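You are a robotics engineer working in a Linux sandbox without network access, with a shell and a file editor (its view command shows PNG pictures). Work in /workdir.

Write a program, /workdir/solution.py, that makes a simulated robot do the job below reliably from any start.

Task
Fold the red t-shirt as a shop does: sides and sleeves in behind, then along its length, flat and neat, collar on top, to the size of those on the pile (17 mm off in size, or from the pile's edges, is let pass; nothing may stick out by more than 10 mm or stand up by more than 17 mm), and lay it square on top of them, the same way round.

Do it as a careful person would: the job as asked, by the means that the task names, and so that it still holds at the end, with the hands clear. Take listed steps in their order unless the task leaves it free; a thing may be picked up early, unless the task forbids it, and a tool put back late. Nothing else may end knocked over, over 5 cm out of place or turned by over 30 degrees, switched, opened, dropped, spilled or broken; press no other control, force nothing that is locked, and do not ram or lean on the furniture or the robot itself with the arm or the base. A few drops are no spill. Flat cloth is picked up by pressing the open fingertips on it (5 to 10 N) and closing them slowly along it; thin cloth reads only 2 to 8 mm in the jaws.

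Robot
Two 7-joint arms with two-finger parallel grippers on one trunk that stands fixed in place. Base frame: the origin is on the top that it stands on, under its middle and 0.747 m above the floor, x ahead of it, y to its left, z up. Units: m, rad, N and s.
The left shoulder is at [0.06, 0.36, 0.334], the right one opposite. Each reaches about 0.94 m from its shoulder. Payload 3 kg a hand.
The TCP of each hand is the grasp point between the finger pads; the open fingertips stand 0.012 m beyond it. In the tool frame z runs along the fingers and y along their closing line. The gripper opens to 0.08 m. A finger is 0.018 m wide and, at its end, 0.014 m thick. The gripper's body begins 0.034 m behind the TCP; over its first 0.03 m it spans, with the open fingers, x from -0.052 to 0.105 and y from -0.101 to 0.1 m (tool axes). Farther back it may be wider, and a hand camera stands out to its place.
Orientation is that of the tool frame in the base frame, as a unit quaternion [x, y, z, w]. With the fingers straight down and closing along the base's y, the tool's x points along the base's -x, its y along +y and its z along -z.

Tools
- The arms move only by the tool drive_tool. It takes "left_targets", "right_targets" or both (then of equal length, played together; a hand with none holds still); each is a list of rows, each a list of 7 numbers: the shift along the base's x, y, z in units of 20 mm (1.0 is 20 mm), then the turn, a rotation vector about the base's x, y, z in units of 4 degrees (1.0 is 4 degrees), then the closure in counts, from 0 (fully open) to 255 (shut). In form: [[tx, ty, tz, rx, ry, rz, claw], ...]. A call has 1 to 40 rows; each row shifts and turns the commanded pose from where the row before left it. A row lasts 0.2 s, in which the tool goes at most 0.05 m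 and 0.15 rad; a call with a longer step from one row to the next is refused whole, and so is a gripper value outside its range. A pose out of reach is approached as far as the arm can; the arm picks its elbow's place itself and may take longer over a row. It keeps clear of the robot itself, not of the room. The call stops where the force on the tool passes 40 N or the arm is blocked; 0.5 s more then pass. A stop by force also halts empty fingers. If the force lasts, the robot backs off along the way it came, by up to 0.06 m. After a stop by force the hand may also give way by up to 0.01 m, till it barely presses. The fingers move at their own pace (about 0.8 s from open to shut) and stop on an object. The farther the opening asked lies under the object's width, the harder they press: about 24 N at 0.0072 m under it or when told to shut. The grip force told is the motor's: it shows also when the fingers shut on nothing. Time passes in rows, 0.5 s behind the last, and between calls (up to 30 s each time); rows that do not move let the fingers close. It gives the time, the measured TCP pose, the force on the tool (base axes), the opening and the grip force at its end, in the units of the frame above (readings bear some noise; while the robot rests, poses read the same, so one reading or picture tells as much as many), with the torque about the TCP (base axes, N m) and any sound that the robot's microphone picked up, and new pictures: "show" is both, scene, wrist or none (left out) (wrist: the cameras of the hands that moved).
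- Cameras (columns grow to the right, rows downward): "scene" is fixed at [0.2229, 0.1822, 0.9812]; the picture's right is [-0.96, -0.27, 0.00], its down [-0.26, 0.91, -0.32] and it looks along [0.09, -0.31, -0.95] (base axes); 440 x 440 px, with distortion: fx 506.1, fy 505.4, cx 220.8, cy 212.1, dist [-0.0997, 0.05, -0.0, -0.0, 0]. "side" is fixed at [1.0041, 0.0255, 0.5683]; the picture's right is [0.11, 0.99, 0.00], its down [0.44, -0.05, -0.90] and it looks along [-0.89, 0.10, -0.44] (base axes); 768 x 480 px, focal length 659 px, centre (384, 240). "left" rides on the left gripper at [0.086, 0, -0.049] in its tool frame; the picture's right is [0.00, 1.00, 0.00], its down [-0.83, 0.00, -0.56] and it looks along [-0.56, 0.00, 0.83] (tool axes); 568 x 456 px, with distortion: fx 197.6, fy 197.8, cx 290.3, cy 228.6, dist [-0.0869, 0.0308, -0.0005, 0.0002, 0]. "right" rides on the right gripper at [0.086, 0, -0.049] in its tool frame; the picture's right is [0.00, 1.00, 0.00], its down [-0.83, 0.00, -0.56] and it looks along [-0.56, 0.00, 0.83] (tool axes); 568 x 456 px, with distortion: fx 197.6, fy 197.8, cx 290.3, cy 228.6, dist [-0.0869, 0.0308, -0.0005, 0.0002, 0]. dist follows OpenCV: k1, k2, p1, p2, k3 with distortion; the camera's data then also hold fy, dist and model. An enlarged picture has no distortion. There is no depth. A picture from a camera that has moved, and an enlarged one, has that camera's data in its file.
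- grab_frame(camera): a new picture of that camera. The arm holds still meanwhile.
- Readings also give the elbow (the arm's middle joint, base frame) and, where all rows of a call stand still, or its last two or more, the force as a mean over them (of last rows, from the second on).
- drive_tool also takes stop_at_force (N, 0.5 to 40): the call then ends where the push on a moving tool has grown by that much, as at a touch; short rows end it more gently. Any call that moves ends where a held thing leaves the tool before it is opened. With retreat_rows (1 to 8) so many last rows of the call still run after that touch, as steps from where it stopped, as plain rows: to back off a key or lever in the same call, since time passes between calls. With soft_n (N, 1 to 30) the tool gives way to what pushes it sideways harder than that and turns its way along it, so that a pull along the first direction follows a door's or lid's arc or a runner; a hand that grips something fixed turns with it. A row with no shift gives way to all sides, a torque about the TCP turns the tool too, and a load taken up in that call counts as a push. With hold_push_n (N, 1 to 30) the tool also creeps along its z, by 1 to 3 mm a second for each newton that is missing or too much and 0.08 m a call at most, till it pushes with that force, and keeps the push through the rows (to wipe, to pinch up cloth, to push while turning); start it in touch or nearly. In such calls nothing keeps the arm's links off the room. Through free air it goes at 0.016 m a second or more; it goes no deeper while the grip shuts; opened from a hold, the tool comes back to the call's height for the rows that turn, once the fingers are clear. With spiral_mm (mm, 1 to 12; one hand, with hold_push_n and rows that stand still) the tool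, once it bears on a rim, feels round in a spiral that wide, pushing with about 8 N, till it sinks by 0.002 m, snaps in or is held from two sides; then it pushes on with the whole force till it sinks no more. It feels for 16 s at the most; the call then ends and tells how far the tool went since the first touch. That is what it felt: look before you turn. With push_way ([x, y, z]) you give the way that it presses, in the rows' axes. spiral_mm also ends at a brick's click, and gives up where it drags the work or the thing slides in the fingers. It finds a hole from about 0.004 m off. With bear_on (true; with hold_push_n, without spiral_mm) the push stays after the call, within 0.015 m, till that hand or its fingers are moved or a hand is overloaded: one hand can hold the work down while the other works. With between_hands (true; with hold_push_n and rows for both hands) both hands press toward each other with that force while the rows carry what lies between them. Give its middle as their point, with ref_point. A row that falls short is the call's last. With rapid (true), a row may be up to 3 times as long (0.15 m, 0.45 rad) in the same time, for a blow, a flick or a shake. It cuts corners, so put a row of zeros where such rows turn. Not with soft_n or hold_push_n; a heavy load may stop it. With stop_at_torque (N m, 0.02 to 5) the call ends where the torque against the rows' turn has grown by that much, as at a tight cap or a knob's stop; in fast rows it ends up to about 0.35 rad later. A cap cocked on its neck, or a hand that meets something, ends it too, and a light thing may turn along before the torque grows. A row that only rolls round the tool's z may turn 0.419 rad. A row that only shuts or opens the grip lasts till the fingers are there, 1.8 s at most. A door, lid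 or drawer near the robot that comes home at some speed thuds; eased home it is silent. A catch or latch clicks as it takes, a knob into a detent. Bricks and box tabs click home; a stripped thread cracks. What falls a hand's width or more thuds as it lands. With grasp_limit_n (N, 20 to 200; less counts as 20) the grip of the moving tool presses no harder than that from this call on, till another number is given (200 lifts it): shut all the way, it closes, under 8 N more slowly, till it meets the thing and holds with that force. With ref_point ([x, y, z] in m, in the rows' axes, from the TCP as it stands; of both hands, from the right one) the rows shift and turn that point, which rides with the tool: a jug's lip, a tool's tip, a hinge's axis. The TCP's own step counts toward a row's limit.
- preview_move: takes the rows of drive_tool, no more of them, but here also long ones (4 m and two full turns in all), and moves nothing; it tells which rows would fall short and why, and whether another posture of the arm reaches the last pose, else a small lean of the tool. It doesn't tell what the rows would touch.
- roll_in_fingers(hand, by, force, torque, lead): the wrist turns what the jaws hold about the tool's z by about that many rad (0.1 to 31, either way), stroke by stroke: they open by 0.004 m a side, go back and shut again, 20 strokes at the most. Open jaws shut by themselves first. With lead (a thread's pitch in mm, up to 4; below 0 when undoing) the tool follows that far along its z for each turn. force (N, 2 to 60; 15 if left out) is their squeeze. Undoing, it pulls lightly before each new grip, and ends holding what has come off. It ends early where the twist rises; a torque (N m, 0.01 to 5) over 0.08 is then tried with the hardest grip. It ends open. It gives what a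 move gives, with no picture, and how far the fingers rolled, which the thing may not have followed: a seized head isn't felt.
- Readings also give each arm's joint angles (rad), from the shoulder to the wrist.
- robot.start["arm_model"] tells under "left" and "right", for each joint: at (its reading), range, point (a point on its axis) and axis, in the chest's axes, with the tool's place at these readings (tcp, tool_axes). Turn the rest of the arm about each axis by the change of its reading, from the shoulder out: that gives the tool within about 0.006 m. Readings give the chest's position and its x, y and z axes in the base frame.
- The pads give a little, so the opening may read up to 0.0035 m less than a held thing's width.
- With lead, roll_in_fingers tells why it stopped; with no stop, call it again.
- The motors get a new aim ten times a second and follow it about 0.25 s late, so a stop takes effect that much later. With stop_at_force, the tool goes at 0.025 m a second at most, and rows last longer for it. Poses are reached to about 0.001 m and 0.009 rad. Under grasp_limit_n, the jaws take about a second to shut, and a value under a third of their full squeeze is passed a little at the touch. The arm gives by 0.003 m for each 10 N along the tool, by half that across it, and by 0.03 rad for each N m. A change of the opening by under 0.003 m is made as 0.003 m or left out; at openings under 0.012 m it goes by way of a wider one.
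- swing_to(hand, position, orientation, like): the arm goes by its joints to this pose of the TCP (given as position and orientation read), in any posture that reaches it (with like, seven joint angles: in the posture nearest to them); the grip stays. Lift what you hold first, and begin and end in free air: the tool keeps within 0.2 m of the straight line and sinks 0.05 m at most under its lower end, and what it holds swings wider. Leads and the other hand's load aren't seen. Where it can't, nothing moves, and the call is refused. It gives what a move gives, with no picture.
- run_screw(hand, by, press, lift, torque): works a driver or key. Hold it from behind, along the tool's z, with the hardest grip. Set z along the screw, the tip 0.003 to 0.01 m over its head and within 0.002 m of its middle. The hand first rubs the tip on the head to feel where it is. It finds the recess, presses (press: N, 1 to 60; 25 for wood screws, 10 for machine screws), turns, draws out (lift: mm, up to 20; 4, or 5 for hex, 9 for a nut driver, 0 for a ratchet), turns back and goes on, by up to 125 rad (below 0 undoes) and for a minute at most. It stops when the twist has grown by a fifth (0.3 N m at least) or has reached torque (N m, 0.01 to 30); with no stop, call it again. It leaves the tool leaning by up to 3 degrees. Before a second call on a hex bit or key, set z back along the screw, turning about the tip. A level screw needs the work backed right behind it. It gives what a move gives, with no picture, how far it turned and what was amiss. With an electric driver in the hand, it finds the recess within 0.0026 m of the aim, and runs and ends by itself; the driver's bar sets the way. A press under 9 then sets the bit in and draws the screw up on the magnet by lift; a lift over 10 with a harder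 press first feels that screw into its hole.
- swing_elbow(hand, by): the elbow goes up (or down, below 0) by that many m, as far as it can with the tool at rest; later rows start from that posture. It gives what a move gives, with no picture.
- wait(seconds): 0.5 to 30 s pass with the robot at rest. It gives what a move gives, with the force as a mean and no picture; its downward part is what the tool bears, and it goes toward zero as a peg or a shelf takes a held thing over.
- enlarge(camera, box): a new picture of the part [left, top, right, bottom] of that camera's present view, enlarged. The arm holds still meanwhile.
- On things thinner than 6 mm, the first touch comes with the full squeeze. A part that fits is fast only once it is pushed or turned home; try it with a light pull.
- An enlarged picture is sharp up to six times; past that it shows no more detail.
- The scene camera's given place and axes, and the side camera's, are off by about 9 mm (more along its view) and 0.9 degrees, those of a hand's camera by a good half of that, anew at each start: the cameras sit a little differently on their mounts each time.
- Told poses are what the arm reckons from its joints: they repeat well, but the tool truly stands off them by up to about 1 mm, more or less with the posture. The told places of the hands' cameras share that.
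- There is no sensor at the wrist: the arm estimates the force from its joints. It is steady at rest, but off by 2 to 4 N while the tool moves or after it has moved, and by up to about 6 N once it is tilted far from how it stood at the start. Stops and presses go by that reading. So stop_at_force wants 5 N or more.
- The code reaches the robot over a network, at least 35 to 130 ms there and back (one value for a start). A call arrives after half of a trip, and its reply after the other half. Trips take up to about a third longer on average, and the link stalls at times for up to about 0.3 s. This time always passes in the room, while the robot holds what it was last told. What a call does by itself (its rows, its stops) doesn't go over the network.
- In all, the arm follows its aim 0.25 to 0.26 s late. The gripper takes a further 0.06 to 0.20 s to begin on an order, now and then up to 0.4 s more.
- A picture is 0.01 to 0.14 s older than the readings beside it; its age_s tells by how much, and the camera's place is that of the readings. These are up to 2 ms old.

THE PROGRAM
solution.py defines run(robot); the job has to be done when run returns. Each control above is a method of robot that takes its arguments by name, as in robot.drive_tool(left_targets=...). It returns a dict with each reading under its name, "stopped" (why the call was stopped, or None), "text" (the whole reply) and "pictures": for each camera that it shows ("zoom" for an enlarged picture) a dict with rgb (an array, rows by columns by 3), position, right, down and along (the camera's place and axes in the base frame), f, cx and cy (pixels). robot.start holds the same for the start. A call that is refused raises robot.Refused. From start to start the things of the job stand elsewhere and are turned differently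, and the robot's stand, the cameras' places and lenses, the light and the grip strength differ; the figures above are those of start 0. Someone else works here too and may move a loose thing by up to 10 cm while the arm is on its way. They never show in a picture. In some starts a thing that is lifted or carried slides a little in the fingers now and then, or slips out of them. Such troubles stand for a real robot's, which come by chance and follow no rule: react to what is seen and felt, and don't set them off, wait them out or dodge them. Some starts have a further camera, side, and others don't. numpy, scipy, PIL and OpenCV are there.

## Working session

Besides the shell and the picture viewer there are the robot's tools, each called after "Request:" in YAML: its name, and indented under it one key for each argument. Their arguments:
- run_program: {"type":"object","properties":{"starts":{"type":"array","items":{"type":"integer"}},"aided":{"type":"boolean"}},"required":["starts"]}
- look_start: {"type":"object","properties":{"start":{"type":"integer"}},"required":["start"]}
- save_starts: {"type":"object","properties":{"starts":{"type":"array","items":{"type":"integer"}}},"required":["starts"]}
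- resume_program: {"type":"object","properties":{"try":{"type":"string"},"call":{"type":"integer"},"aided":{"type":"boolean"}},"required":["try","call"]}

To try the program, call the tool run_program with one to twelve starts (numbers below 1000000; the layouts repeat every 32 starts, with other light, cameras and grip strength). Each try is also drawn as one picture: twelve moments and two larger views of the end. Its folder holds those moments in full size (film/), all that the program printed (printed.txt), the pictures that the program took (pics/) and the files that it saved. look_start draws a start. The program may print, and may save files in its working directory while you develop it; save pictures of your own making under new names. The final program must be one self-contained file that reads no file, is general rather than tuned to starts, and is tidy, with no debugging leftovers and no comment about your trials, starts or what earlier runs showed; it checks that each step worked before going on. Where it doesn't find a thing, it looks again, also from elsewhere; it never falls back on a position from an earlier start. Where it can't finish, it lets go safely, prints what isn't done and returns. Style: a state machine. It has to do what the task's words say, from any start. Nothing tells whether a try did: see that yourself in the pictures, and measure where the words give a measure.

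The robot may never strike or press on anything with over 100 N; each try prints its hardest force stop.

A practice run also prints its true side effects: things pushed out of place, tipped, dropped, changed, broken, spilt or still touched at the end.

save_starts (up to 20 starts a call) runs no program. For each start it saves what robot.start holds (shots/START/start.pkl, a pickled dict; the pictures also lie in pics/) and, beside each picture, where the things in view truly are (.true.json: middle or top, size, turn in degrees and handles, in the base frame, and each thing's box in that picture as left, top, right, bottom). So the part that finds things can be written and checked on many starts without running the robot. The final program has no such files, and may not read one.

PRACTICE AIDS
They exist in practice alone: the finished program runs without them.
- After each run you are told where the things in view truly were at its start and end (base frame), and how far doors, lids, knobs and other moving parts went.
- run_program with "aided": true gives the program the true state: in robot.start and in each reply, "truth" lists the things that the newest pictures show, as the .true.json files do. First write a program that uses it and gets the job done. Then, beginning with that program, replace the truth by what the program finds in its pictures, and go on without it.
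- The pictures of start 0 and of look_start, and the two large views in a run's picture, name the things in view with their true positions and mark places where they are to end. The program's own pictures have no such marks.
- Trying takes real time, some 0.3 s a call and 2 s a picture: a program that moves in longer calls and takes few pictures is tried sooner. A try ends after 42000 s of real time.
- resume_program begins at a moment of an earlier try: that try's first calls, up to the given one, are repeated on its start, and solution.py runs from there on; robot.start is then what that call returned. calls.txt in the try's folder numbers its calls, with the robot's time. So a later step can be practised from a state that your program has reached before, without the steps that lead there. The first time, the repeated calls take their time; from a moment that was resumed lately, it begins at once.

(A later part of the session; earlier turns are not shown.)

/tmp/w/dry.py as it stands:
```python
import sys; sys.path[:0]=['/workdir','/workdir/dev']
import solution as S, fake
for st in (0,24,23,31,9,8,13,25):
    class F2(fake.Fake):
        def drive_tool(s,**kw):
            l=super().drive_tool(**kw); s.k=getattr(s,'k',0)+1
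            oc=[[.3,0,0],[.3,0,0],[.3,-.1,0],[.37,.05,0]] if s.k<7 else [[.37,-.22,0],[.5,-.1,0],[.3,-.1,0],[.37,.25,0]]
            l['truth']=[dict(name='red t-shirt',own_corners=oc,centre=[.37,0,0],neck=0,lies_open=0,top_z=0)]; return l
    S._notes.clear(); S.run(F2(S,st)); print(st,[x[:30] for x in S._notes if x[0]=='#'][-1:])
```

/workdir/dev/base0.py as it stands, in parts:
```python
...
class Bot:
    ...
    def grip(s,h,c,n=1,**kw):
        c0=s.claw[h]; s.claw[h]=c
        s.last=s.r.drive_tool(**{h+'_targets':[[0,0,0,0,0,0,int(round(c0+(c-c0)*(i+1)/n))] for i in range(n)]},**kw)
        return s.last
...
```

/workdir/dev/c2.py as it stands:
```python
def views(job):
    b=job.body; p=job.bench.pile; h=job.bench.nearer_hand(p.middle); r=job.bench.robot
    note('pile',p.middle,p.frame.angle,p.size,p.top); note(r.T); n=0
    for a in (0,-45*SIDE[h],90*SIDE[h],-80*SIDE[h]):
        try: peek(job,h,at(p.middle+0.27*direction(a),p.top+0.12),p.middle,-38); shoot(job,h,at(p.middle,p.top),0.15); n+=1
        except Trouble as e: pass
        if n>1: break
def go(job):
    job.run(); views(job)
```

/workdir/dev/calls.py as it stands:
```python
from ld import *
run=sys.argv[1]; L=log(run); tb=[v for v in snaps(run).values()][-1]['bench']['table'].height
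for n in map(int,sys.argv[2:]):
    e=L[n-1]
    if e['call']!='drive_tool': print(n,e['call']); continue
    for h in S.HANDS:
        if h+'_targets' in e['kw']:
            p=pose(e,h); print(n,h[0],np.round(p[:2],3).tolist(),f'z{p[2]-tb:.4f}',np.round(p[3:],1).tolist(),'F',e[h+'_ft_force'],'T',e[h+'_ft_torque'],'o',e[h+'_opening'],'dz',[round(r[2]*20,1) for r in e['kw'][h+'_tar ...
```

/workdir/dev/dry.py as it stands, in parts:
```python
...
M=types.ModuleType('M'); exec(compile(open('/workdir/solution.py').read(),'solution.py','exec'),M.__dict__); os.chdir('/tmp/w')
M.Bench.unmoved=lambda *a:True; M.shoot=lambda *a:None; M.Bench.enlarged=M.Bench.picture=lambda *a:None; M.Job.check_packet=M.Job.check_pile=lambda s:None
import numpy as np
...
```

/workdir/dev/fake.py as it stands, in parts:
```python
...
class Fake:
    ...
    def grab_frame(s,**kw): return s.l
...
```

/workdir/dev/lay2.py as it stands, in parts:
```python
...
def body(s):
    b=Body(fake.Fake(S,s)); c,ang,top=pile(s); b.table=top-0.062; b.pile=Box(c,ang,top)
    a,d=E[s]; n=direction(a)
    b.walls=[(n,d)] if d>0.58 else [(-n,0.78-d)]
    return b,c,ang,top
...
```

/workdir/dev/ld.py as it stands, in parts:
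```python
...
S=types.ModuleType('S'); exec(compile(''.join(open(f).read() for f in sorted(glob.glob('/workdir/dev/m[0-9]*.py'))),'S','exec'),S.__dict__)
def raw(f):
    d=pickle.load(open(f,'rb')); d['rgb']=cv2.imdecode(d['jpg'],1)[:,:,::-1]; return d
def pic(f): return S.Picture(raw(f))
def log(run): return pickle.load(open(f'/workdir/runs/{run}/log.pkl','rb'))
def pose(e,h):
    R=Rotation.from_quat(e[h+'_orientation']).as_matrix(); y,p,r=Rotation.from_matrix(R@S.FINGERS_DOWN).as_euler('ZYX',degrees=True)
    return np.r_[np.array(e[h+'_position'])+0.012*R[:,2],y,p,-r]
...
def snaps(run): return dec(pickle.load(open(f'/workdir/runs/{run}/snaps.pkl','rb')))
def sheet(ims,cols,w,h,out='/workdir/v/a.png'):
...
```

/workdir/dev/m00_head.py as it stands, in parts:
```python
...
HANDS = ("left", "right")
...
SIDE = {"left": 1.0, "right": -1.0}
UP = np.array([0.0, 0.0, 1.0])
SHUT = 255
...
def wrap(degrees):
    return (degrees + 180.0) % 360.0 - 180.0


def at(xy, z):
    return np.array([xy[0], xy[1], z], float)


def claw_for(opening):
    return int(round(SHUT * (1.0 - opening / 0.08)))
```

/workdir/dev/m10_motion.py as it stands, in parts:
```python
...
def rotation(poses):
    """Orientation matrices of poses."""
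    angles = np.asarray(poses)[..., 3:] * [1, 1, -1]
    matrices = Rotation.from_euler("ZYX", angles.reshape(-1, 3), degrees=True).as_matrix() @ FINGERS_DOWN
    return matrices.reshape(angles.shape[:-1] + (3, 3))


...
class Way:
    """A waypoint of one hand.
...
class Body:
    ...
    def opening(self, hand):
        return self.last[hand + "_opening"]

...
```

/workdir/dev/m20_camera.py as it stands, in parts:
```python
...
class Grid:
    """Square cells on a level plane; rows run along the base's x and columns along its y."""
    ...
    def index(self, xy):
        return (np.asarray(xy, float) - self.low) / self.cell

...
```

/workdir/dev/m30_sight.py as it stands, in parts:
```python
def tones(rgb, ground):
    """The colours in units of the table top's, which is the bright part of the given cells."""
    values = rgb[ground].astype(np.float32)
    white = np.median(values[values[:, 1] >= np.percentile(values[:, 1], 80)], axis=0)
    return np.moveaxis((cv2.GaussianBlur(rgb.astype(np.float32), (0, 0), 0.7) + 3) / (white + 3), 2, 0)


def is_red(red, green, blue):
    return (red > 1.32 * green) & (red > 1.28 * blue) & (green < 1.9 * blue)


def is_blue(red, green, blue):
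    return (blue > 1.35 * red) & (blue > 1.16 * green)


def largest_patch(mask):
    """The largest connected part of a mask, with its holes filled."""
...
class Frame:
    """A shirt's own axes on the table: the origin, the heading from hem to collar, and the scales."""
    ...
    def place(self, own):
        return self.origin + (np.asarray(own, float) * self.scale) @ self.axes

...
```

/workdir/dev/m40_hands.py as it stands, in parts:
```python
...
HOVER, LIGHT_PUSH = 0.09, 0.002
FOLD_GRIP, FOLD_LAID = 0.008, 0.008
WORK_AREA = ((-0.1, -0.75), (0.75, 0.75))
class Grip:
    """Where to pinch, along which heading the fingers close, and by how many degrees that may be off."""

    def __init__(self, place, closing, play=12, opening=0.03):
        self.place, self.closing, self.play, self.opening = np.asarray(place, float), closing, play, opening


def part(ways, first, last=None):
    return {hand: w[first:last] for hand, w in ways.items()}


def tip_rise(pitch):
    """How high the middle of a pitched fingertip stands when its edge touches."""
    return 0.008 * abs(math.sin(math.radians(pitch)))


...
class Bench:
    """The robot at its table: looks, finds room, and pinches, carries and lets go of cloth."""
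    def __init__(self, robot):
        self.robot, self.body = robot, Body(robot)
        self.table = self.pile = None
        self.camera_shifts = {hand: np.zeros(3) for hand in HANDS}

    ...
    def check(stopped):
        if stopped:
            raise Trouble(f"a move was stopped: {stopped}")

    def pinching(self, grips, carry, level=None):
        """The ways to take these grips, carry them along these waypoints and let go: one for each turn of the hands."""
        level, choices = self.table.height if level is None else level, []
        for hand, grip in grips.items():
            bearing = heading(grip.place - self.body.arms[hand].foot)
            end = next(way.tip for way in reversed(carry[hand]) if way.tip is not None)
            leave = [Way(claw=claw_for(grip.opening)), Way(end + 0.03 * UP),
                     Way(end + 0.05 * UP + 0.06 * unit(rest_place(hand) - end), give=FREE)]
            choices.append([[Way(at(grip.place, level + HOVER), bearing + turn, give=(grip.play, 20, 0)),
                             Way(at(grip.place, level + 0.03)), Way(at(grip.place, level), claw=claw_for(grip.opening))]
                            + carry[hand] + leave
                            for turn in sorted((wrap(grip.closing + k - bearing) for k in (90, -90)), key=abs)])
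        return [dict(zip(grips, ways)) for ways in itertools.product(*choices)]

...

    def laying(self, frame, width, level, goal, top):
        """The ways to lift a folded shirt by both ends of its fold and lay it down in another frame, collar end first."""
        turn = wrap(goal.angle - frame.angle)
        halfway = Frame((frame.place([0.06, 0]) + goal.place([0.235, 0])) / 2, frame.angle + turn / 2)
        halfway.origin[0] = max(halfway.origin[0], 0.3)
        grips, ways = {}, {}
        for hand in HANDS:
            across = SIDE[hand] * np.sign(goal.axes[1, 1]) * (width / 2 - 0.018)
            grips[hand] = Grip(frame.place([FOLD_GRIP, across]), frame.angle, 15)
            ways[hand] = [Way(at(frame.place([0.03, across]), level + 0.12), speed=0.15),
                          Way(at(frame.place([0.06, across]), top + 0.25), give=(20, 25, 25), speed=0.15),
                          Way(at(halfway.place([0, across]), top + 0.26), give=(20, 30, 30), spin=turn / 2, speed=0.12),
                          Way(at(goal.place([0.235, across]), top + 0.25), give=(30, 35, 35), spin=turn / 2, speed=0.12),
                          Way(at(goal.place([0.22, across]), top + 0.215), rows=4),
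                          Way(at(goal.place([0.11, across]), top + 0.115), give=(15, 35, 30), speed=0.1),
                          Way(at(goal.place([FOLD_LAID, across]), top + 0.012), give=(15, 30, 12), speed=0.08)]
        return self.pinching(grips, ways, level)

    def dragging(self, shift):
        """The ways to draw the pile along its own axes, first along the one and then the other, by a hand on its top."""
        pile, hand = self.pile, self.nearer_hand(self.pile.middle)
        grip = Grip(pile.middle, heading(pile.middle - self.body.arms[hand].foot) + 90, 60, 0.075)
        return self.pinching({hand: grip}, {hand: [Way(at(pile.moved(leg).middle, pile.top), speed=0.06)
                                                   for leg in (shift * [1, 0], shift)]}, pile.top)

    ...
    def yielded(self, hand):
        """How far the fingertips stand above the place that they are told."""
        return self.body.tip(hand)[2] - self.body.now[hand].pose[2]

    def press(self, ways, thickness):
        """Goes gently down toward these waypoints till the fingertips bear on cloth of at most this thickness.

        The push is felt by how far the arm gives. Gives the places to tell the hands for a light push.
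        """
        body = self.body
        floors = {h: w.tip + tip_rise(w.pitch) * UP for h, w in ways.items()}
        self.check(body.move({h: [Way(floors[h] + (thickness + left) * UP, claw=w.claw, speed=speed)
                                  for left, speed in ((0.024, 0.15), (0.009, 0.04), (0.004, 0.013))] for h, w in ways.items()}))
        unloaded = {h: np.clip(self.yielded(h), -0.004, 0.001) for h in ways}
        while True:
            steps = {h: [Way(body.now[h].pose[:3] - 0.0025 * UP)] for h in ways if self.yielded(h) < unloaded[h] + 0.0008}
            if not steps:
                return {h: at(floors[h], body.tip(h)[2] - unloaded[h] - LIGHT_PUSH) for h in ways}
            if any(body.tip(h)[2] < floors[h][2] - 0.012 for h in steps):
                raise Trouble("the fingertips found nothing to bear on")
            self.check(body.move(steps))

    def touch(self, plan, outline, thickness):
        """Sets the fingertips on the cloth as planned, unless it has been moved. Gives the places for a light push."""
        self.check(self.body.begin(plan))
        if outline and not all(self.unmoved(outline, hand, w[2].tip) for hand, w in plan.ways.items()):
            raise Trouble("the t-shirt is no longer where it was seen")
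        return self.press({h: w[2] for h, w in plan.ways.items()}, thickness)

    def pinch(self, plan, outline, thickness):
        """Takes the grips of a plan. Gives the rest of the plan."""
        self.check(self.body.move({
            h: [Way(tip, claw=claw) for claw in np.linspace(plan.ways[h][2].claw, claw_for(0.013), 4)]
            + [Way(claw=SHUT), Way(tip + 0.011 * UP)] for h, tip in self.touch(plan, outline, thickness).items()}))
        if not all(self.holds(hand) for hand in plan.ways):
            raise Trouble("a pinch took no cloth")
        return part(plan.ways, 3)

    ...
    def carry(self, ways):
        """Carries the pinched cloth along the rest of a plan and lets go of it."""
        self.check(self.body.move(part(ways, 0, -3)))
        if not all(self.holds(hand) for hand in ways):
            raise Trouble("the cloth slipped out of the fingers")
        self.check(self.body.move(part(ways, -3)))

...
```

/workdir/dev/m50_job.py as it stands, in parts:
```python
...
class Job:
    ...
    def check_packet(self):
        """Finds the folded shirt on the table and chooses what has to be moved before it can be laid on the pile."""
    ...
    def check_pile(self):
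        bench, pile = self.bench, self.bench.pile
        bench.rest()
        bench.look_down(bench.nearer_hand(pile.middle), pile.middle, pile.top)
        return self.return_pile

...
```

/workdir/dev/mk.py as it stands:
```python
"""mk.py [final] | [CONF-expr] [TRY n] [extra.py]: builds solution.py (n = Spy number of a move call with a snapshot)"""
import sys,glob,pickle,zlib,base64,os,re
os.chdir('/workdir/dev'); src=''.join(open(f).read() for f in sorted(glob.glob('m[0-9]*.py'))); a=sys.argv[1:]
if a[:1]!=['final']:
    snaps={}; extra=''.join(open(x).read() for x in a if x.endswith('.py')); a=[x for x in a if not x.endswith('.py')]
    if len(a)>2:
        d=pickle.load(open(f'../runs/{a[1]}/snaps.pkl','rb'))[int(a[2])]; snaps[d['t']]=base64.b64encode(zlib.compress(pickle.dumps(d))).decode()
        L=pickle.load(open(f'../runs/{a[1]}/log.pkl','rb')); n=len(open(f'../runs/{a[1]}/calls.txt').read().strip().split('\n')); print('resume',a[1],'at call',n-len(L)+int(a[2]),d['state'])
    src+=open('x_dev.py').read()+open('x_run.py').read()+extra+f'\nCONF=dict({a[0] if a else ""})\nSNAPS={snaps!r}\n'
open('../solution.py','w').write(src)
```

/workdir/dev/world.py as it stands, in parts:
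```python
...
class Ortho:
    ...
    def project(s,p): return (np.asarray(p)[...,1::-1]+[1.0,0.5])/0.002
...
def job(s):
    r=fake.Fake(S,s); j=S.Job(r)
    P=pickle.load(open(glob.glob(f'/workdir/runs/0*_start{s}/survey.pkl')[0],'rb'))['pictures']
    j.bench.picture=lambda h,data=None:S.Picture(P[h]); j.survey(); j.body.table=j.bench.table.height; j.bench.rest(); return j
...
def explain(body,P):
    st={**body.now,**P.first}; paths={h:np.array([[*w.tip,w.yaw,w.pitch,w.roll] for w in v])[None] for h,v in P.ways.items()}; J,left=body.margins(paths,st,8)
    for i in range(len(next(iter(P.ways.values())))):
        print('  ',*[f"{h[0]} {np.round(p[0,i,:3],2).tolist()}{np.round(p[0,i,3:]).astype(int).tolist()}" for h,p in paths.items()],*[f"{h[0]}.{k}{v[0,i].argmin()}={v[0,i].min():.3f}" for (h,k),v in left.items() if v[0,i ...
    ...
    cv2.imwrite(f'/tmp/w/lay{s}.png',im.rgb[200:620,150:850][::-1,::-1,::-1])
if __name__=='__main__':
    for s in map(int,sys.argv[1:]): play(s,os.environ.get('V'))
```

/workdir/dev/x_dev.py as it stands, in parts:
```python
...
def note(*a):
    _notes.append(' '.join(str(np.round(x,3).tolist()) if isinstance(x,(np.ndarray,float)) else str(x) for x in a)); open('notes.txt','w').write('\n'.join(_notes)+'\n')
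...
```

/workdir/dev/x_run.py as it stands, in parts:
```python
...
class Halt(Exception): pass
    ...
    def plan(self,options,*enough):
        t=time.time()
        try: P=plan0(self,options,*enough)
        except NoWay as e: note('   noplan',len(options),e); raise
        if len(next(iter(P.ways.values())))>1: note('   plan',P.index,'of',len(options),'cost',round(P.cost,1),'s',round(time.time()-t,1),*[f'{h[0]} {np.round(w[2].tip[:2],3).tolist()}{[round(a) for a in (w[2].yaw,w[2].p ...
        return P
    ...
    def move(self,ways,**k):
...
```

View /workdir/runs/040_start54/film.png

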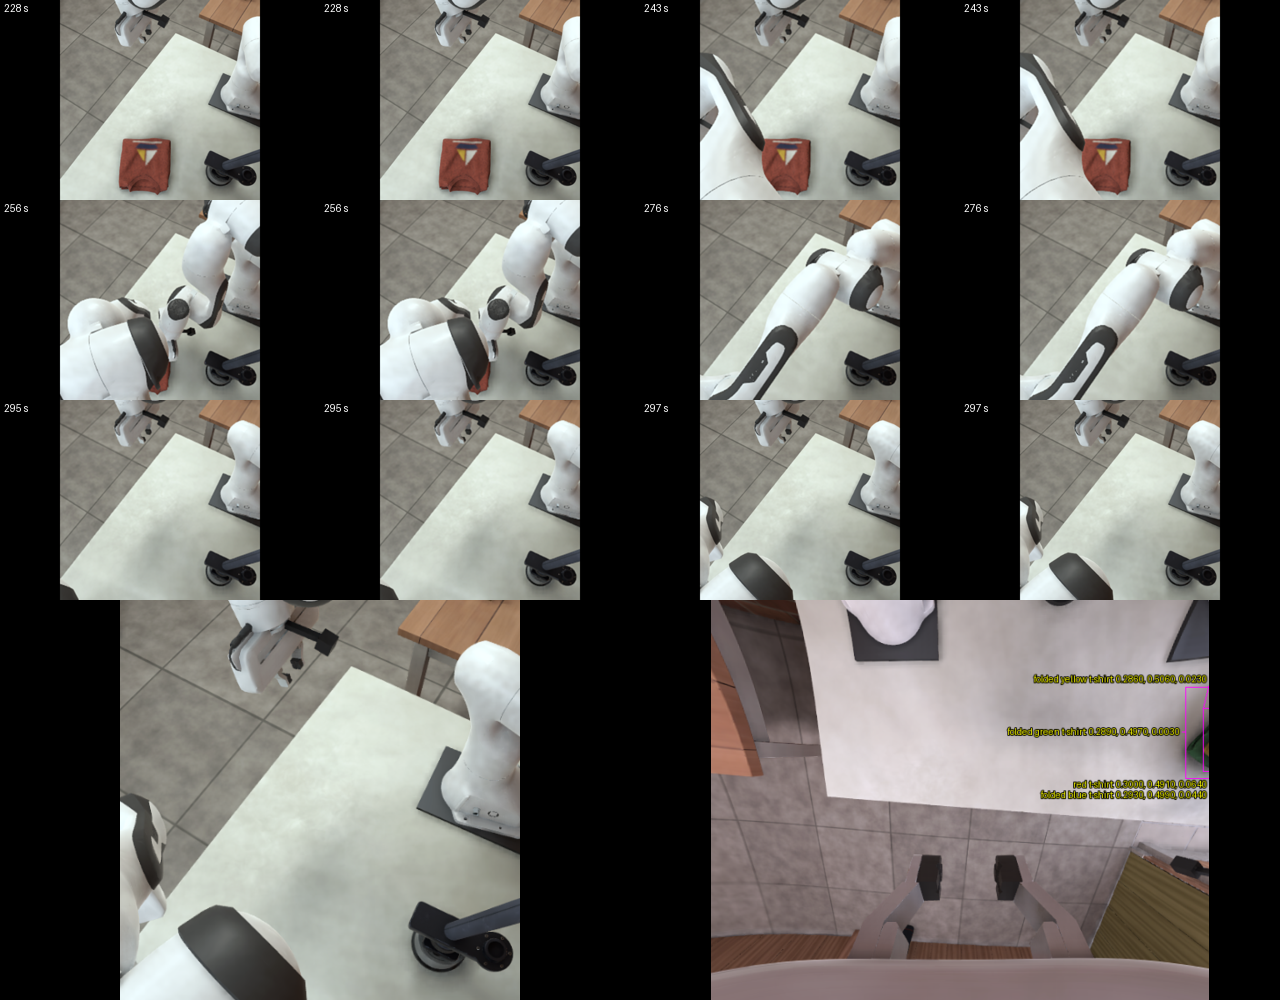

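View /workdir/v/a.png

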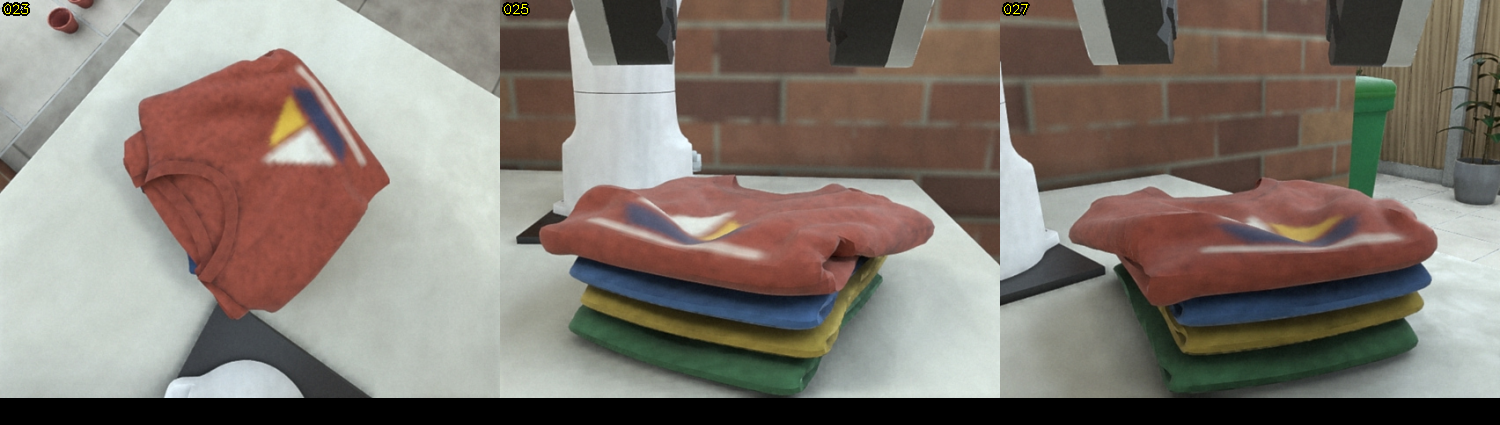

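```bash
cd /workdir/dev
python3 - <<'E'
s=open('m40_hands.py').read()
s=s.replace('''    def __init__(self, place, closing, play=12, opening=0.03):
        self.place, self.closing, self.play, self.opening = np.asarray(place, float), closing, play, opening
''','''    def __init__(self, place, closing, play=12, opening=0.03, lean=(0.0, 0.0)):
        self.place, self.closing, self.play = np.asarray(place, float), closing, play
        self.opening, self.lean = opening, lean
''')
s=s.replace("bearing + turn, give=(grip.play, 20, 0)),","bearing + turn, give=(grip.play, 20, 0), lean=grip.lean),")
s=s.replace('''def tip_rise(pitch):
    """How high the middle of a pitched fingertip stands when its edge touches."""
    return 0.008 * abs(math.sin(math.radians(pitch)))
''','''def tip_rise(pitch, roll=0.0, claw=SHUT):
    """How high the middle between tilted fingertips stands when their lowest edge touches."""
    return float(np.abs(np.sin(np.radians([pitch, roll]))) @ [0.008, 0.012 + 0.04 * (1 - claw / SHUT)])
''')
s=s.replace("floors = {h: w.tip + tip_rise(w.pitch) * UP","floors = {h: w.tip + tip_rise(w.pitch, w.roll, w.claw) * UP")
s=s.replace('''        self.check(self.body.move({
            h: [Way(tip, claw=claw) for claw in np.linspace(plan.ways[h][2].claw, claw_for(0.013), 4)]
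            + [Way(claw=SHUT), Way(tip + 0.011 * UP)] for h, tip in self.touch(plan, outline, thickness).items()}))
''','''        def closing(tip, way):
            claws = [*np.linspace(way.claw, claw_for(0.013), 4), SHUT]
            return [Way(tip + (tip_rise(0, way.roll, claw) - tip_rise(0, way.roll, way.claw)) * UP, claw=claw)
                    for claw in claws] + [Way(tip + 0.011 * UP)]

        self.check(self.body.move({h: closing(tip, plan.ways[h][2]) for h, tip in self.touch(plan, outline, thickness).items()}))
''')
open('m40_hands.py','w').write(s)
E
python3 calls.py 040_start54 9 10 11 12 13 14 15 16
```

```text
9 grab_frame
10 grab_frame
11 l [0.388, 0.057] z0.0179 [-147.0, -16.6, 0.2] F [0.0, -0.8, 1.4] T [0.19, -0.04, -0.01] o 0.0313 dz [-25.9, -25.9, -7.5, -7.5, -2.5, -2.5] 159 
11 r [0.248, -0.01] z0.0175 [37.0, -7.6, -0.2] F [-0.9, 0.0, 2.1] T [-0.11, -0.23, 0.13] o 0.0309 dz [-26.3, -26.3, -7.5, -7.5, -2.5, -2.5] 159 
12 l [0.388, 0.057] z0.0162 [-147.0, -16.6, 0.2] F [-0.3, -0.8, 1.8] T [0.21, -0.18, 0.05] o 0.0313 dz [-2.5] 159 
12 r [0.248, -0.01] z0.0153 [37.0, -7.6, -0.2] F [-1.5, -1.0, 2.4] T [0.1, -0.22, 0.01] o 0.0309 dz [-2.5] 159 
13 r [0.248, -0.01] z0.0125 [37.0, -7.6, -0.2] F [-1.2, -0.4, 4.0] T [-0.01, -0.06, 0.31] o 0.0309 dz [-2.5] 159 
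14 r [0.247, -0.01] z0.0104 [37.0, -7.6, -0.2] F [-0.7, 0.4, 3.4] T [-0.04, -0.15, 0.02] o 0.0309 dz [-2.5] 159 
15 r [0.247, -0.01] z0.0088 [37.0, -7.8, -0.4] F [-1.2, -0.7, 5.3] T [-0.11, -0.19, 0.08] o 0.0309 dz [-2.5] 159 
16 l [0.388, 0.058] z0.0259 [-147.1, -16.6, 0.2] F [0.2, -1.2, 0.6] T [0.22, -0.04, -0.25] o 0.0048 dz [-1.0, 0.0, 0.0, 0.0, 0.0, 11.0] 255 
16 r [0.248, -0.01] z0.0176 [37.0, -7.9, -0.2] F [-0.7, 0.9, -0.9] T [-0.16, -0.22, 0.06] o 0.0041 dz [-0.7, 0.0, 0.0, 0.0, 0.0, 11.0] 255 
```

```bash
cd /workdir/dev; python3 - <<'E'
s=open('m40_hands.py').read()
s=s.replace('''        unloaded = {h: np.clip(self.yielded(h), -0.004, 0.001) for h in ways}
        while True:
            steps = {h: [Way(body.now[h].pose[:3] - 0.0025 * UP)] for h in ways if self.yielded(h) < unloaded[h] + 0.0008}
''','''        unloaded, free = {h: np.clip(self.yielded(h), -0.004, 0.001) for h in ways}, body.last

        def bears(hand):
            force = body.last[hand + "_ft_force"][2] - free[hand + "_ft_force"][2]
            return self.yielded(hand) - unloaded[hand] > (0.0008 if force > 2 else 0.0016)

        while True:
            steps = {h: [Way(body.now[h].pose[:3] - 0.0025 * UP)] for h in ways if not bears(h)}
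''')
a=s.index('    def laying(');b=s.index('    def dragging(')
open('old_laying_fold.txt','w').write(s[a:b])
s=s[:a]+'''    def laying(self, frame, width, level, goal, top):
        """The ways to lift a folded shirt by both sides and lay it down in another frame.

        It is carried sagging between the hands, which keeps its ends from drooping.
        """
        turn = wrap(goal.angle - frame.angle)
        start, end = (Frame(f.place([SIDE_GRIP, 0]), f.angle) for f in (frame, goal))
        halfway = Frame((start.origin + end.origin) / 2, frame.angle + turn / 2)
        halfway.origin[0] = max(halfway.origin[0], 0.3)
        grips, ways = {}, {}
        for hand in HANDS:
            side = SIDE[hand] * np.sign(goal.axes[1, 1])
            grips[hand] = Grip(start.place([0, side * (width / 2 - 0.006)]), frame.angle + 90, 15, 0.04, 12 * side * frame.axes[1])

            def way(site, slack, height, lean, spin=0.0):
                return Way(at(site.place([0, side * (width / 2 - slack)]), height), give=(8, 6, 10),
                           lean=lean * side * site.axes[1], spin=spin, speed=0.12)

            ways[hand] = [way(start, 0.012, level + 0.05, 30), way(start, 0.015, top + 0.13, 45),
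                          way(halfway, 0.015, top + 0.13, 45, turn / 2), way(end, 0.015, top + 0.13, 45, turn / 2),
                          way(end, 0.015, top + 0.05, 45), way(end, 0.005, top + 0.015, 40)]
        return self.pinching(grips, ways, level)

'''+s[b:]
s=s.replace("FOLD_GRIP, FOLD_LAID = 0.008, 0.008","SIDE_GRIP = 0.12")
open('m40_hands.py','w').write(s)
E
cat > c4.py <<'E'
def _carry(self,ways):
    for a,b in ((0,2),(2,5),(5,-3)):
        self.check(self.body.move(part(ways,a,b)))
        note('   at',*[f"{h[0]} {np.round(self.body.now[h].pose,3).tolist()} o{self.body.opening(h)}" for h in ways])
        if not hasattr(self.robot._r,'fake'):
            for h in HANDS: self.robot.grab_frame(camera=h)
    self.check(self.body.move(part(ways,-3)))
Bench.carry=_carry
E
grep -n "class Fake" -A6 fake.py | head -12; python3 mk.py "go=go,state='check_packet',most=dict(recover=0,slide=0)" 039_start54 7 c2.py c4.py; D=carry python3 world.py 22
```

```text
4:class Fake:
5-    class Refused(Exception): pass
6-    def __init__(s,S,start=0):
7-        s.S=S; s.start=pickle.load(open(f'/workdir/shots/{start}/start.pkl','rb'))
8-        s.start['truth']=json.load(open(f'/workdir/shots/{start}/pics/000_scene.true.json'))['things']
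9-        s.l={k:v for k,v in s.start.items() if k not in('pictures','arm_model')}
10-        s.arms={h:S.Arm(s.start['arm_model'][h],np.array(s.start['chest position'])) for h in S.HANDS}; s.floor=-0.006; s.sunk=dict(left=0,right=0)
resume 039_start54 at call 161 check_packet
22 draw_out 1 spread 3 lay_by_hem 2 fold_side 13 fold_side 3 fold_length 60 slide 1 fold_length 61 measure_pile 15/3s fetch_pile [-0.16, 0.06] 0 !!! the fingertips found nothing to bear on
```

```bash
cd /workdir/dev; cat > t7.py <<'E'
from world import *
for s in map(int,sys.argv[1:]):
    j=job(s); b=j.bench; p=b.pile
    try:
        P=j.body.plan(b.laying(p.frame,0.189,p.top,p.frame,p.top)); print(s,np.round(p.middle,2),round(p.frame.angle),round(P.cost))
        if os.environ.get('D'): explain(j.body,P)
    except S.NoWay as e: print(s,np.round(p.middle,2),round(p.frame.angle),e)
E
D=1 python3 t7.py 22; python3 t7.py $(seq 0 31)
```

```text
22 [0.29 0.5 ] 157 52
   l [0.31, 0.58, 0.14][141, 6, -12] r [0.24, 0.42, 0.14][-19, 32, -12] o.room0=0.024
   l [0.31, 0.58, 0.08][141, 6, -12] r [0.24, 0.42, 0.08][-19, 32, -12] o.room0=0.028
   l [0.31, 0.58, 0.06][141, 6, -12] r [0.24, 0.42, 0.06][-19, 32, -12] o.room0=0.028
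   l [0.31, 0.58, 0.11][141, 2, -29] r [0.25, 0.43, 0.11][2, 7, -39] o.room0=0.015
   l [0.31, 0.58, 0.18][141, 0, -45] r [0.25, 0.43, 0.18][14, 3, -46] o.room0=0.025
   l [0.33, 0.58, 0.18][142, 0, -45] r [0.27, 0.43, 0.18][19, 0, -45]
   l [0.31, 0.58, 0.18][142, 0, -45] r [0.25, 0.43, 0.18][25, 0, -46] o.room0=0.033
   l [0.31, 0.58, 0.11][142, 0, -45] r [0.25, 0.43, 0.11][28, 0, -45]
   l [0.31, 0.59, 0.07][143, 0, -39] r [0.24, 0.42, 0.07][31, 1, -39] o.room0=0.033
   l [0.31, 0.59, 0.07][143, 0, -39] r [0.24, 0.42, 0.07][31, 1, -39] o.room0=0.033
   l [0.31, 0.59, 0.1][143, 0, -39] r [0.24, 0.42, 0.1][31, 1, -39]
   l [0.33, 0.54, 0.16][145, -2, -10] r [0.26, 0.37, 0.14][42, -2, -19]
0 [0.28 0.49] 161 50
1 [0.21 0.57] 174 not enough reach for the right arm near [0.19 0.48 0.14]
2 [0.4  0.42] 164 12
3 [0.34 0.4 ] 154 12
4 [ 0.34 -0.43] 189 10
5 [ 0.19 -0.14] 16 87
6 [0.3  0.25] 196 42
7 [ 0.37 -0.53] 347 8
8 [0.22 0.57] 154 not enough reach for the right arm near [0.17 0.49 0.14]
9 [0.2  0.58] 174 not enough aim for the right arm near [0.18 0.5  0.14]
10 [0.3  0.54] 174 not enough room for the other arm near [0.3  0.63 0.14]
11 [0.19 0.59] 194 not enough reach for the right arm near [0.2  0.5  0.14]
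12 [ 0.37 -0.53] 344 11
13 [0.28 0.46] 157 41
14 [0.32 0.48] 130 84
15 [0.19 0.54] 153 not enough room for the right arm near [0.14 0.47 0.14]
16 [0.31 0.45] 185 10
17 [0.41 0.49] 121 21
18 [ 0.24 -0.13] 42 22
19 [ 0.21 -0.52] 34 not enough room for the left arm near [ 0.17 -0.44  0.1 ]
20 [ 0.3  -0.47] 342 6
21 [ 0.18 -0.61] 8 not enough reach for the left arm near [ 0.17 -0.52  0.14]
22 [0.29 0.5 ] 157 52
23 [0.35 0.55] 182 not enough reach for the right arm near [0.35 0.46 0.14]
24 [0.29 0.45] 150 54
25 [0.3  0.39] 196 16
26 [ 0.23 -0.58] 31 not enough reach for the left arm near [ 0.19 -0.5   0.14]
27 [0.29 0.27] 193 41
28 [0.38 0.37] 143 9
29 [ 0.27 -0.24] 26 13
30 [0.39 0.4 ] 160 13
31 [0.38 0.41] 171 14
```

```bash
cd /workdir/dev; cat >> c4.py <<'E'
def go(job):
    job.size=np.array([.22,.186]); job.check_packet(); note('packet',job.frame.origin,job.frame.angle,job.size); job.carry(); job.check_pile(); views(job)
E
sed -i 's/^    class Refused(Exception): pass/    fake=True\n    class Refused(Exception): pass/' fake.py
python3 mk.py "go=go,state='check_packet'" 039_start54 7 c2.py c4.py; D=1 python3 dry.py 22; cat /tmp/w/notes.txt | cut -c1-200 | head -20
```

```text
resume 039_start54 at call 161 check_packet
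FAILED AttributeError("'Job' object has no attribute '<lambda>'")
   plan 0 of 2 cost 4.5 s 0.1 l [0.306, 0.148][12, 30]->[0.382, 0.459, 0.071][-80, 30, 0]
   noplan 1 not enough reach for the left arm near [0.2  0.26 0.23]
nopeek not enough reach for the left arm near [0.2  0.26 0.23]

#0 (m0) check_packet t 0.0 w 0 open 0.22 top 0.057
[0.306, 0.158] 628.22
#1 (m1) carry t 2.8 w 0 open 0.22 top 0.057
   plan 0 of 2 cost 4.5 s 0.1 l [0.306, 0.148][12, 30]->[0.382, 0.459, 0.071][-80, 30, 0]
   press l z-0.0010 y0.0030 F[0.0, 0.0, 0.0]
   shut 0.003
#27 (m27) check_pile t 33.4 w 0 open 0.22 top 0.057
pile [0.29, 0.499] 156.94 [0.219, 0.177] 0.056
{'name': 'red t-shirt', 'centre': [0.226, 0.037, 0.014], 'corners': [[0.243, 0.131, 0.009], [0.116, 0.029, 0.003], [0.256, -0.088, -0.002], [0.338, 0.031, 0.008]], 'top_z': 0.057, 'own_corners': [[0.2
   noplan 1 not enough reach for the left arm near [0.2  0.26 0.23]
nopeek not enough reach for the left arm near [0.2  0.26 0.23]
END t 36.2 w 0
```

```bash
cd /workdir/dev; python3 - <<'E'
s=open('dry.py').read()
s=s.replace("; M.Job.check_packet=M.Job.check_pile=lambda s:None","\ndef check_packet(s): pass\ndef check_pile(s): pass\nM.Job.check_packet=check_packet; M.Job.check_pile=check_pile; open('notes.txt','w').close()")
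open('dry.py','w').write(s)
E
D=1 python3 dry.py 22; cut -c1-200 /tmp/w/notes.txt | head -20; grep -n "floor\|sunk" fake.py
```

```text
   plan 0 of 4 cost 19.8 s 1.8 l [0.348, 0.163][-49, 19]->[0.315, 0.583, 0.071][-10, 0, 39] r [0.191, 0.088][136, 21]->[0.246, 0.422, 0.071][175, -1, 40]

#0 (m0) check_packet t 0.0 w 0 open 0.22 top 0.057
packet [0.321, 0.017] 475.676 [0.22, 0.186]
#0 (m0) carry t 0.0 w 0 open 0.22 top 0.057
   plan 0 of 4 cost 19.8 s 1.8 l [0.348, 0.163][-49, 19]->[0.315, 0.583, 0.071][-10, 0, 39] r [0.191, 0.088][136, 21]->[0.246, 0.422, 0.071][175, -1, 40]
   press l z0.0004 y0.0027 F[0.0, 0.0, 0.0] r z0.0001 y0.0024 F[0.0, 0.0, 0.0]
   shut 0.003 0.003
   at l [0.339, 0.159, 0.186, -50.295, 0.188, 44.359] o0.003 r [0.199, 0.092, 0.186, 137.203, 0.734, 34.714] o0.003
   at l [0.312, 0.574, 0.106, -10.242, 0.037, 44.842] o0.003 r [0.25, 0.431, 0.106, 174.536, 0.669, 47.368] o0.003
   at l [0.315, 0.583, 0.071, -10.432, 0.281, 38.777] o0.003 r [0.246, 0.422, 0.071, 174.872, -0.505, 39.637] o0.003
#18 (m18) check_pile t 25.6 w 2 open 0.22 top 0.057
pile [0.29, 0.499] 156.705 [0.219, 0.177] 0.056
{'name': 'red t-shirt', 'centre': [0.226, 0.037, 0.014], 'corners': [[0.243, 0.131, 0.009], [0.116, 0.029, 0.003], [0.256, -0.088, -0.002], [0.338, 0.031, 0.008]], 'top_z': 0.057, 'own_corners': [[0.2
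END t 32.2 w 2
11:        s.arms={h:S.Arm(s.start['arm_model'][h],np.array(s.start['chest position'])) for h in S.HANDS}; s.floor=-0.006; s.sunk=dict(left=0,right=0)
17:            p=np.array(l[h+'_position'])-[0,0,s.sunk[h]]; R=Rotation.from_quat(l[h+'_orientation']).as_matrix(); q=np.array(l[h+'_joint angles']); path=[]
20:                if 'stop_at_force' in kw and (p+0.012*R[:,2])[2]<s.floor: p[2]=s.floor-0.012*R[2,2]; l['stopped']='the push grew by as much as was asked'; p[2]+=0.002
23:            s.sunk[h]=max(0,s.floor+0.002-(p+0.012*R[:,2])[2]); l[h+'_position']=list(p+[0,0,s.sunk[h]]); l[h+'_orientation']=list(Rotation.from_matrix(R).as_quat()); l[h+'_joint angles']=list(q); l[h+'_opening']=max(0.003,0.08*(1-rows[-1][6]/255)); n=len(rows)
```

Request:
resume_program:
  try: "039_start54"
  call: 161
  aided: true

```text
start 54: the program ran to its end; ended at 291 s after 31 calls; force stops 0; side effects: none; picture: runs/041_start54/film.png
truly, at the start (base frame, m): red t-shirt middle [0.226, 0.037, 0.014], its own corners (two of the hem, then the upper outer ends) [[0.281, 0.049, -0.005], [0.221, 0.032, -0.006], [0.207, 0.105, -0.006], [0.245, -0.084, -0.006]], the middle of its top edge [0.174, 0.013, -0.006], 22% lying open; folded blue t-shirt middle [0.293, 0.499, 0.044], turned 67.0 degrees; folded yellow t-shirt middle [0.286, 0.506, 0.023], turned 68.0 degrees; folded green t-shirt middle [0.289, 0.497, 0.003], turned 65.0 degrees
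truly, at the end (base frame, m): red t-shirt middle [0.302, 0.494, 0.072], its own corners (two of the hem, then the upper outer ends) [[0.283, 0.388, 0.029], [0.275, 0.595, 0.056], [0.266, 0.513, 0.067], [0.259, 0.44, 0.082]], the middle of its top edge [0.223, 0.523, 0.056], 26% lying open; folded blue t-shirt middle [0.293, 0.499, 0.044], turned 67.0 degrees; folded yellow t-shirt middle [0.286, 0.506, 0.023], turned 68.0 degrees; folded green t-shirt middle [0.289, 0.497, 0.003], turned 65.0 degrees
```

```bash
cd /workdir/dev; cut -c1-220 ../runs/041_start54/notes.txt; cat > ps.py <<'E'
"""ps.py run cols n...: these pictures"""
from ld import *
run=sys.argv[1]; c=int(sys.argv[2]); ns=[]
for a in sys.argv[3:]: lo,*hi=a.split('-'); ns+=range(int(lo),int((hi or [lo])[0])+1)
fs=[f for n in ns for f in glob.glob(f'../runs/{run}/p{n:03d}_*.pkl')]
up=lambda d:d['rgb'][::-1,::-1] if d['down'][2]>0.05 else d['rgb']
sheet([(up(raw(f)),f.split('/')[-1][1:6]) for f in fs],c,1500//c,int(1500//c*0.8))
E
python3 ps.py 041_start54 4 14-60
```

```text
#0 (m0) check_packet t 237.1 w 0 open 0.29 top 0.034
   plan 0 of 4 cost 33.1 s 1.5 l [0.351, 0.164][-68, 7]->[0.317, 0.587, 0.071][-57, 1, 38] r [0.188, 0.085][148, 4]->[0.244, 0.419, 0.071][177, 0, 39]
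packet [0.322, 0.016] 475.814 [0.207, 0.193]
#6 (m2) carry t 243.1 w 6 open 0.29 top 0.034
   plan 0 of 4 cost 33.1 s 1.5 l [0.351, 0.164][-68, 7]->[0.317, 0.587, 0.071][-57, 1, 38] r [0.188, 0.085][148, 4]->[0.244, 0.419, 0.071][177, 0, 39]
   press l z0.0070 y0.0018 F[-2.3, -0.9, 7.6] r z0.0070 y0.0019 F[-1.2, 0.1, 5.2]
   shut 0.004 0.003
   at l [0.343, 0.16, 0.186, -78.301, 0.824, 43.082] o0.0044 r [0.196, 0.089, 0.186, 150.764, -5.417, 37.083] o0.0034
   at l [0.313, 0.578, 0.106, -52.043, 0.635, 43.383] o0.0044 r [0.248, 0.428, 0.106, 176.731, -0.002, 48.02] o0.0034
   at l [0.317, 0.587, 0.071, -56.72, 0.6, 38.157] o0.0044 r [0.244, 0.419, 0.071, 176.905, -0.18, 38.616] o0.0034
#23 (m23) check_pile t 274.3 w 189 open 0.26 top 0.113
pile [0.29, 0.499] 156.705 [0.219, 0.177] 0.056
{'name': 'red t-shirt', 'centre': [0.302, 0.494, 0.072], 'corners': [[0.263, 0.627, 0.069], [0.197, 0.435, 0.062], [0.327, 0.372, 0.077], [0.413, 0.564, 0.058]], 'top_z': 0.113, 'own_corners': [[0.283, 0.388, 0.029], [0.
END t 290.7 w 200
```

View /workdir/v/a.png

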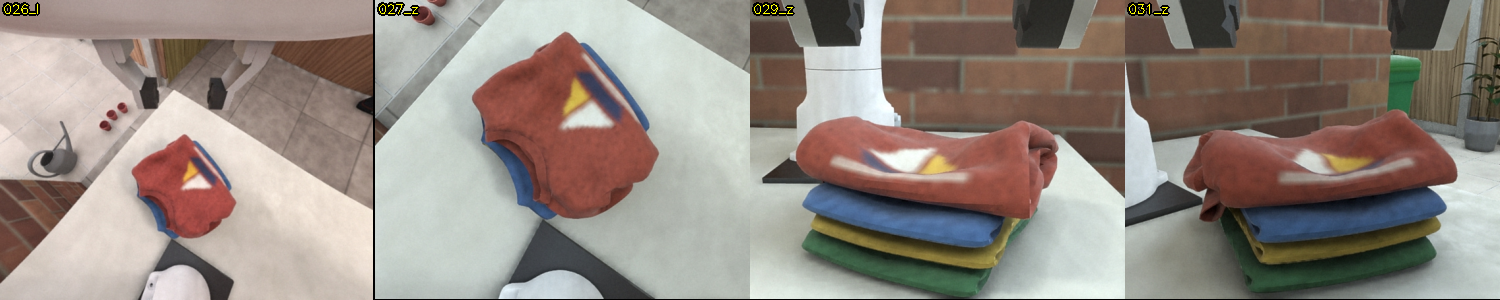

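```bash
cd /workdir/dev; cat > top.py <<'E'
"""top.py run:n:hand:z ... : rectified picture in the pile's frame with widths"""
from ld import *
def P(run,n,h):
    L=log(run); b=list(snaps(run).values())[-1]['bench']; p=pic(glob.glob(f'../runs/{run}/p{n:03d}_*.pkl')[0]); m=[x for x in L[:n] if h+'_orientation' in x]
    p.position+=S.rotation(pose(m[-1],h))@b['camera_shifts'][h]; return p,b
def rect(p,f,z):
    g=S.Grid((-0.04,-0.15),(0.28,0.15),0.0007); xy=f.place(g.xy); px=p.project(np.dstack([xy,np.full(g.shape,z)])).astype(np.float32)
    im=cv2.remap(p.rgb,px[...,0],px[...,1],cv2.INTER_LINEAR); t=S.tones(im,np.ones(g.shape,bool)); m=S.largest_patch(S.is_red(*t))
    if m.sum()<20000: m=S.largest_patch(S.is_blue(*t))
    q=g.xy[m]; print('along',np.round([q[:,0].min(),q[:,0].max()],3),'across',np.round([q[:,1].min(),q[:,1].max()],3),'widths',[round(np.ptp(q[abs(q[:,0]-a)<.002,1]),3) for a in q[:,0].min()+np.arange(0.02,0.2,0.025)])
    cv2.rectangle(im,tuple(np.int32(g.index([-.005,-.0945])[::-1])),tuple(np.int32(g.index([.224,.0945])[::-1])),(0,255,0),1); return im[::-1,::-1]
if __name__=='__main__':
    ims=[]
    for a in sys.argv[1:]:
        run,n,h,z,*f=a.split(':'); p,b=P(run,int(n),dict(l='left',r='right')[h]); f=[float(x) for x in f]
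        ims.append((rect(p,S.Frame(f[:2],f[2]) if f else b['pile'].frame,float(z)),a))
    sheet(ims,min(4,len(ims)),375,400)
E
python3 top.py 039_start54:9:l:0.047 040_start54:23:l:0.072 039_start54:14:l:0.016:0.322:0.016:116  039_start54:15:r:0.016:0.322:0.016:116
```

```text
along [-0.002  0.218] across [-0.09   0.091] widths [np.float64(0.168), np.float64(0.172), np.float64(0.174), np.float64(0.177), np.float64(0.179), np.float64(0.18), np.float64(0.181), np.float64(0.18)]
along [-0.007  0.213] across [-0.121  0.12 ] widths [np.float64(0.183), np.float64(0.192), np.float64(0.208), np.float64(0.218), np.float64(0.226), np.float64(0.234), np.float64(0.24), np.float64(0.199)]
along [0.001 0.22 ] across [-0.098  0.103] widths [np.float64(0.199), np.float64(0.197), np.float64(0.194), np.float64(0.194), np.float64(0.194), np.float64(0.192), np.float64(0.19), np.float64(0.186)]
along [-0.011  0.206] across [-0.1    0.097] widths [np.float64(0.195), np.float64(0.197), np.float64(0.196), np.float64(0.196), np.float64(0.195), np.float64(0.192), np.float64(0.188), np.float64(0.182)]
```

View /workdir/v/a.png

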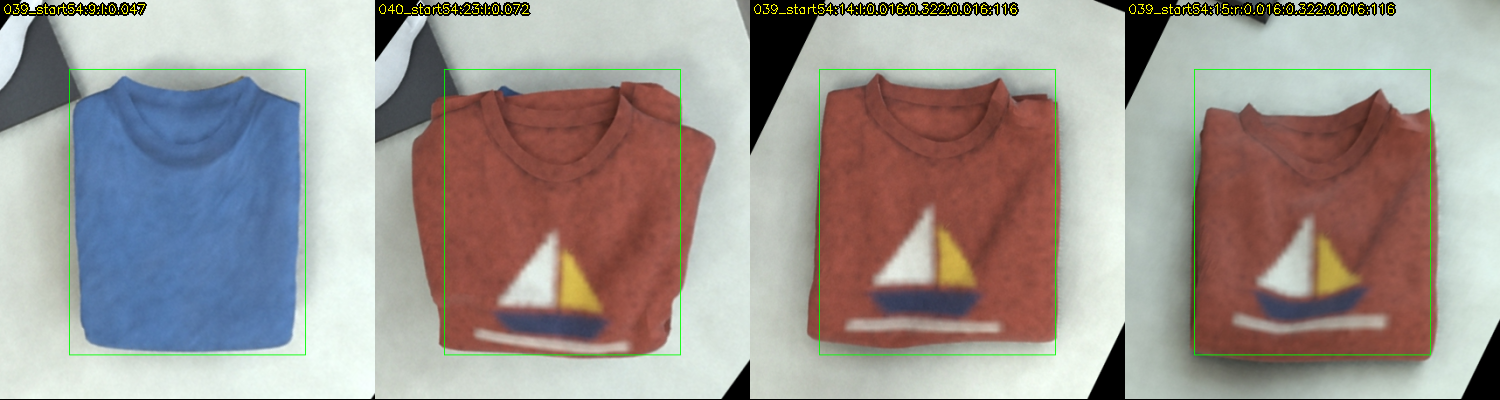

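```bash
cd /workdir/dev; python3 - <<'E'
s=open('m40_hands.py').read()
a=s.index('    def laying(');b=s.index('    def dragging(')
open('old_laying_side.txt','w').write(s[a:b])
t=open('old_laying_fold.txt').read().replace("(width / 2 - 0.018)","(width / 2 - FLAP_GRIP)").replace("frame.angle, 15)","frame.angle, 12, 0.04, 15 * np.sign(across) * frame.axes[1])")
t=t.replace("give=(20, 25, 25),","give=(20, 15, 25), lean=18 * np.sign(across) * frame.axes[1],").replace("give=(20, 30, 30),","give=(20, 15, 30), lean=18 * np.sign(across) * halfway.axes[1],").replace("give=(30, 35, 35),","give=(20, 15, 35), lean=18 * np.sign(across) * goal.axes[1],").replace("give=(15, 35, 30),","give=(15, 15, 30), lean=18 * np.sign(across) * goal.axes[1],").replace("give=(15, 30, 12),","give=(15, 15, 12), lean=18 * np.sign(across) * goal.axes[1],")
s=s[:a]+t+s[b:]
s=s.replace("SIDE_GRIP = 0.12","FOLD_GRIP, FOLD_LAID, FLAP_GRIP = 0.01, 0.014, 0.044")
open('m40_hands.py','w').write(s)
s=open('c4.py').read()
s=s.replace("if not hasattr(self.robot._r,'fake'):","if type(self.robot._r).__name__!='Fake':").replace("((0,2),(2,5),(5,-3))","((0,2),(2,5),(5,6),(6,-3))")
open('c4.py','w').write(s)
E
python3 mk.py "go=go,state='check_packet'" 039_start54 7 c2.py c4.py; D=1 python3 dry.py 22; grep "  at" /tmp/w/notes.txt | cut -c1-200
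```

```text
resume 039_start54 at call 161 check_packet
   l [0.48, 0.31, 0.18][135, -38, 0] [0.3, 0.2, -0.0, 2.2, -0.3, 1.3, -3.5] l.reach6=0.150 o.room0=0.002
   plan 2 of 4 cost 44.8 s 5.9 l [0.361, 0.048][-151, -22]->[0.397, 0.506, 0.068][-75, -23, 3] r [0.273, 0.005][38, -13]->[0.359, 0.416, 0.068][67, -15, -12]
   noplan 1 not enough room for the other arm near [0.48 0.31 0.18]

   at l [0.339, 0.093, 0.306, -139.712, -30.621, 2.099] o0.003 r [0.251, 0.05, 0.306, 33.943, -5.09, -9.308] o0.003
   at l [0.208, 0.587, 0.271, -73.864, -20.167, 36.439] o0.003 r [0.169, 0.497, 0.271, 58.66, -20.689, -72.997] o0.003
   at l [0.309, 0.544, 0.171, -74.354, -23.422, 14.493] o0.003 r [0.27, 0.454, 0.171, 63.666, -13.649, -23.013] o0.003
   at l [0.397, 0.506, 0.068, -74.901, -23.029, 2.672] o0.003 r [0.359, 0.416, 0.068, 66.612, -14.792, -12.362] o0.003
```

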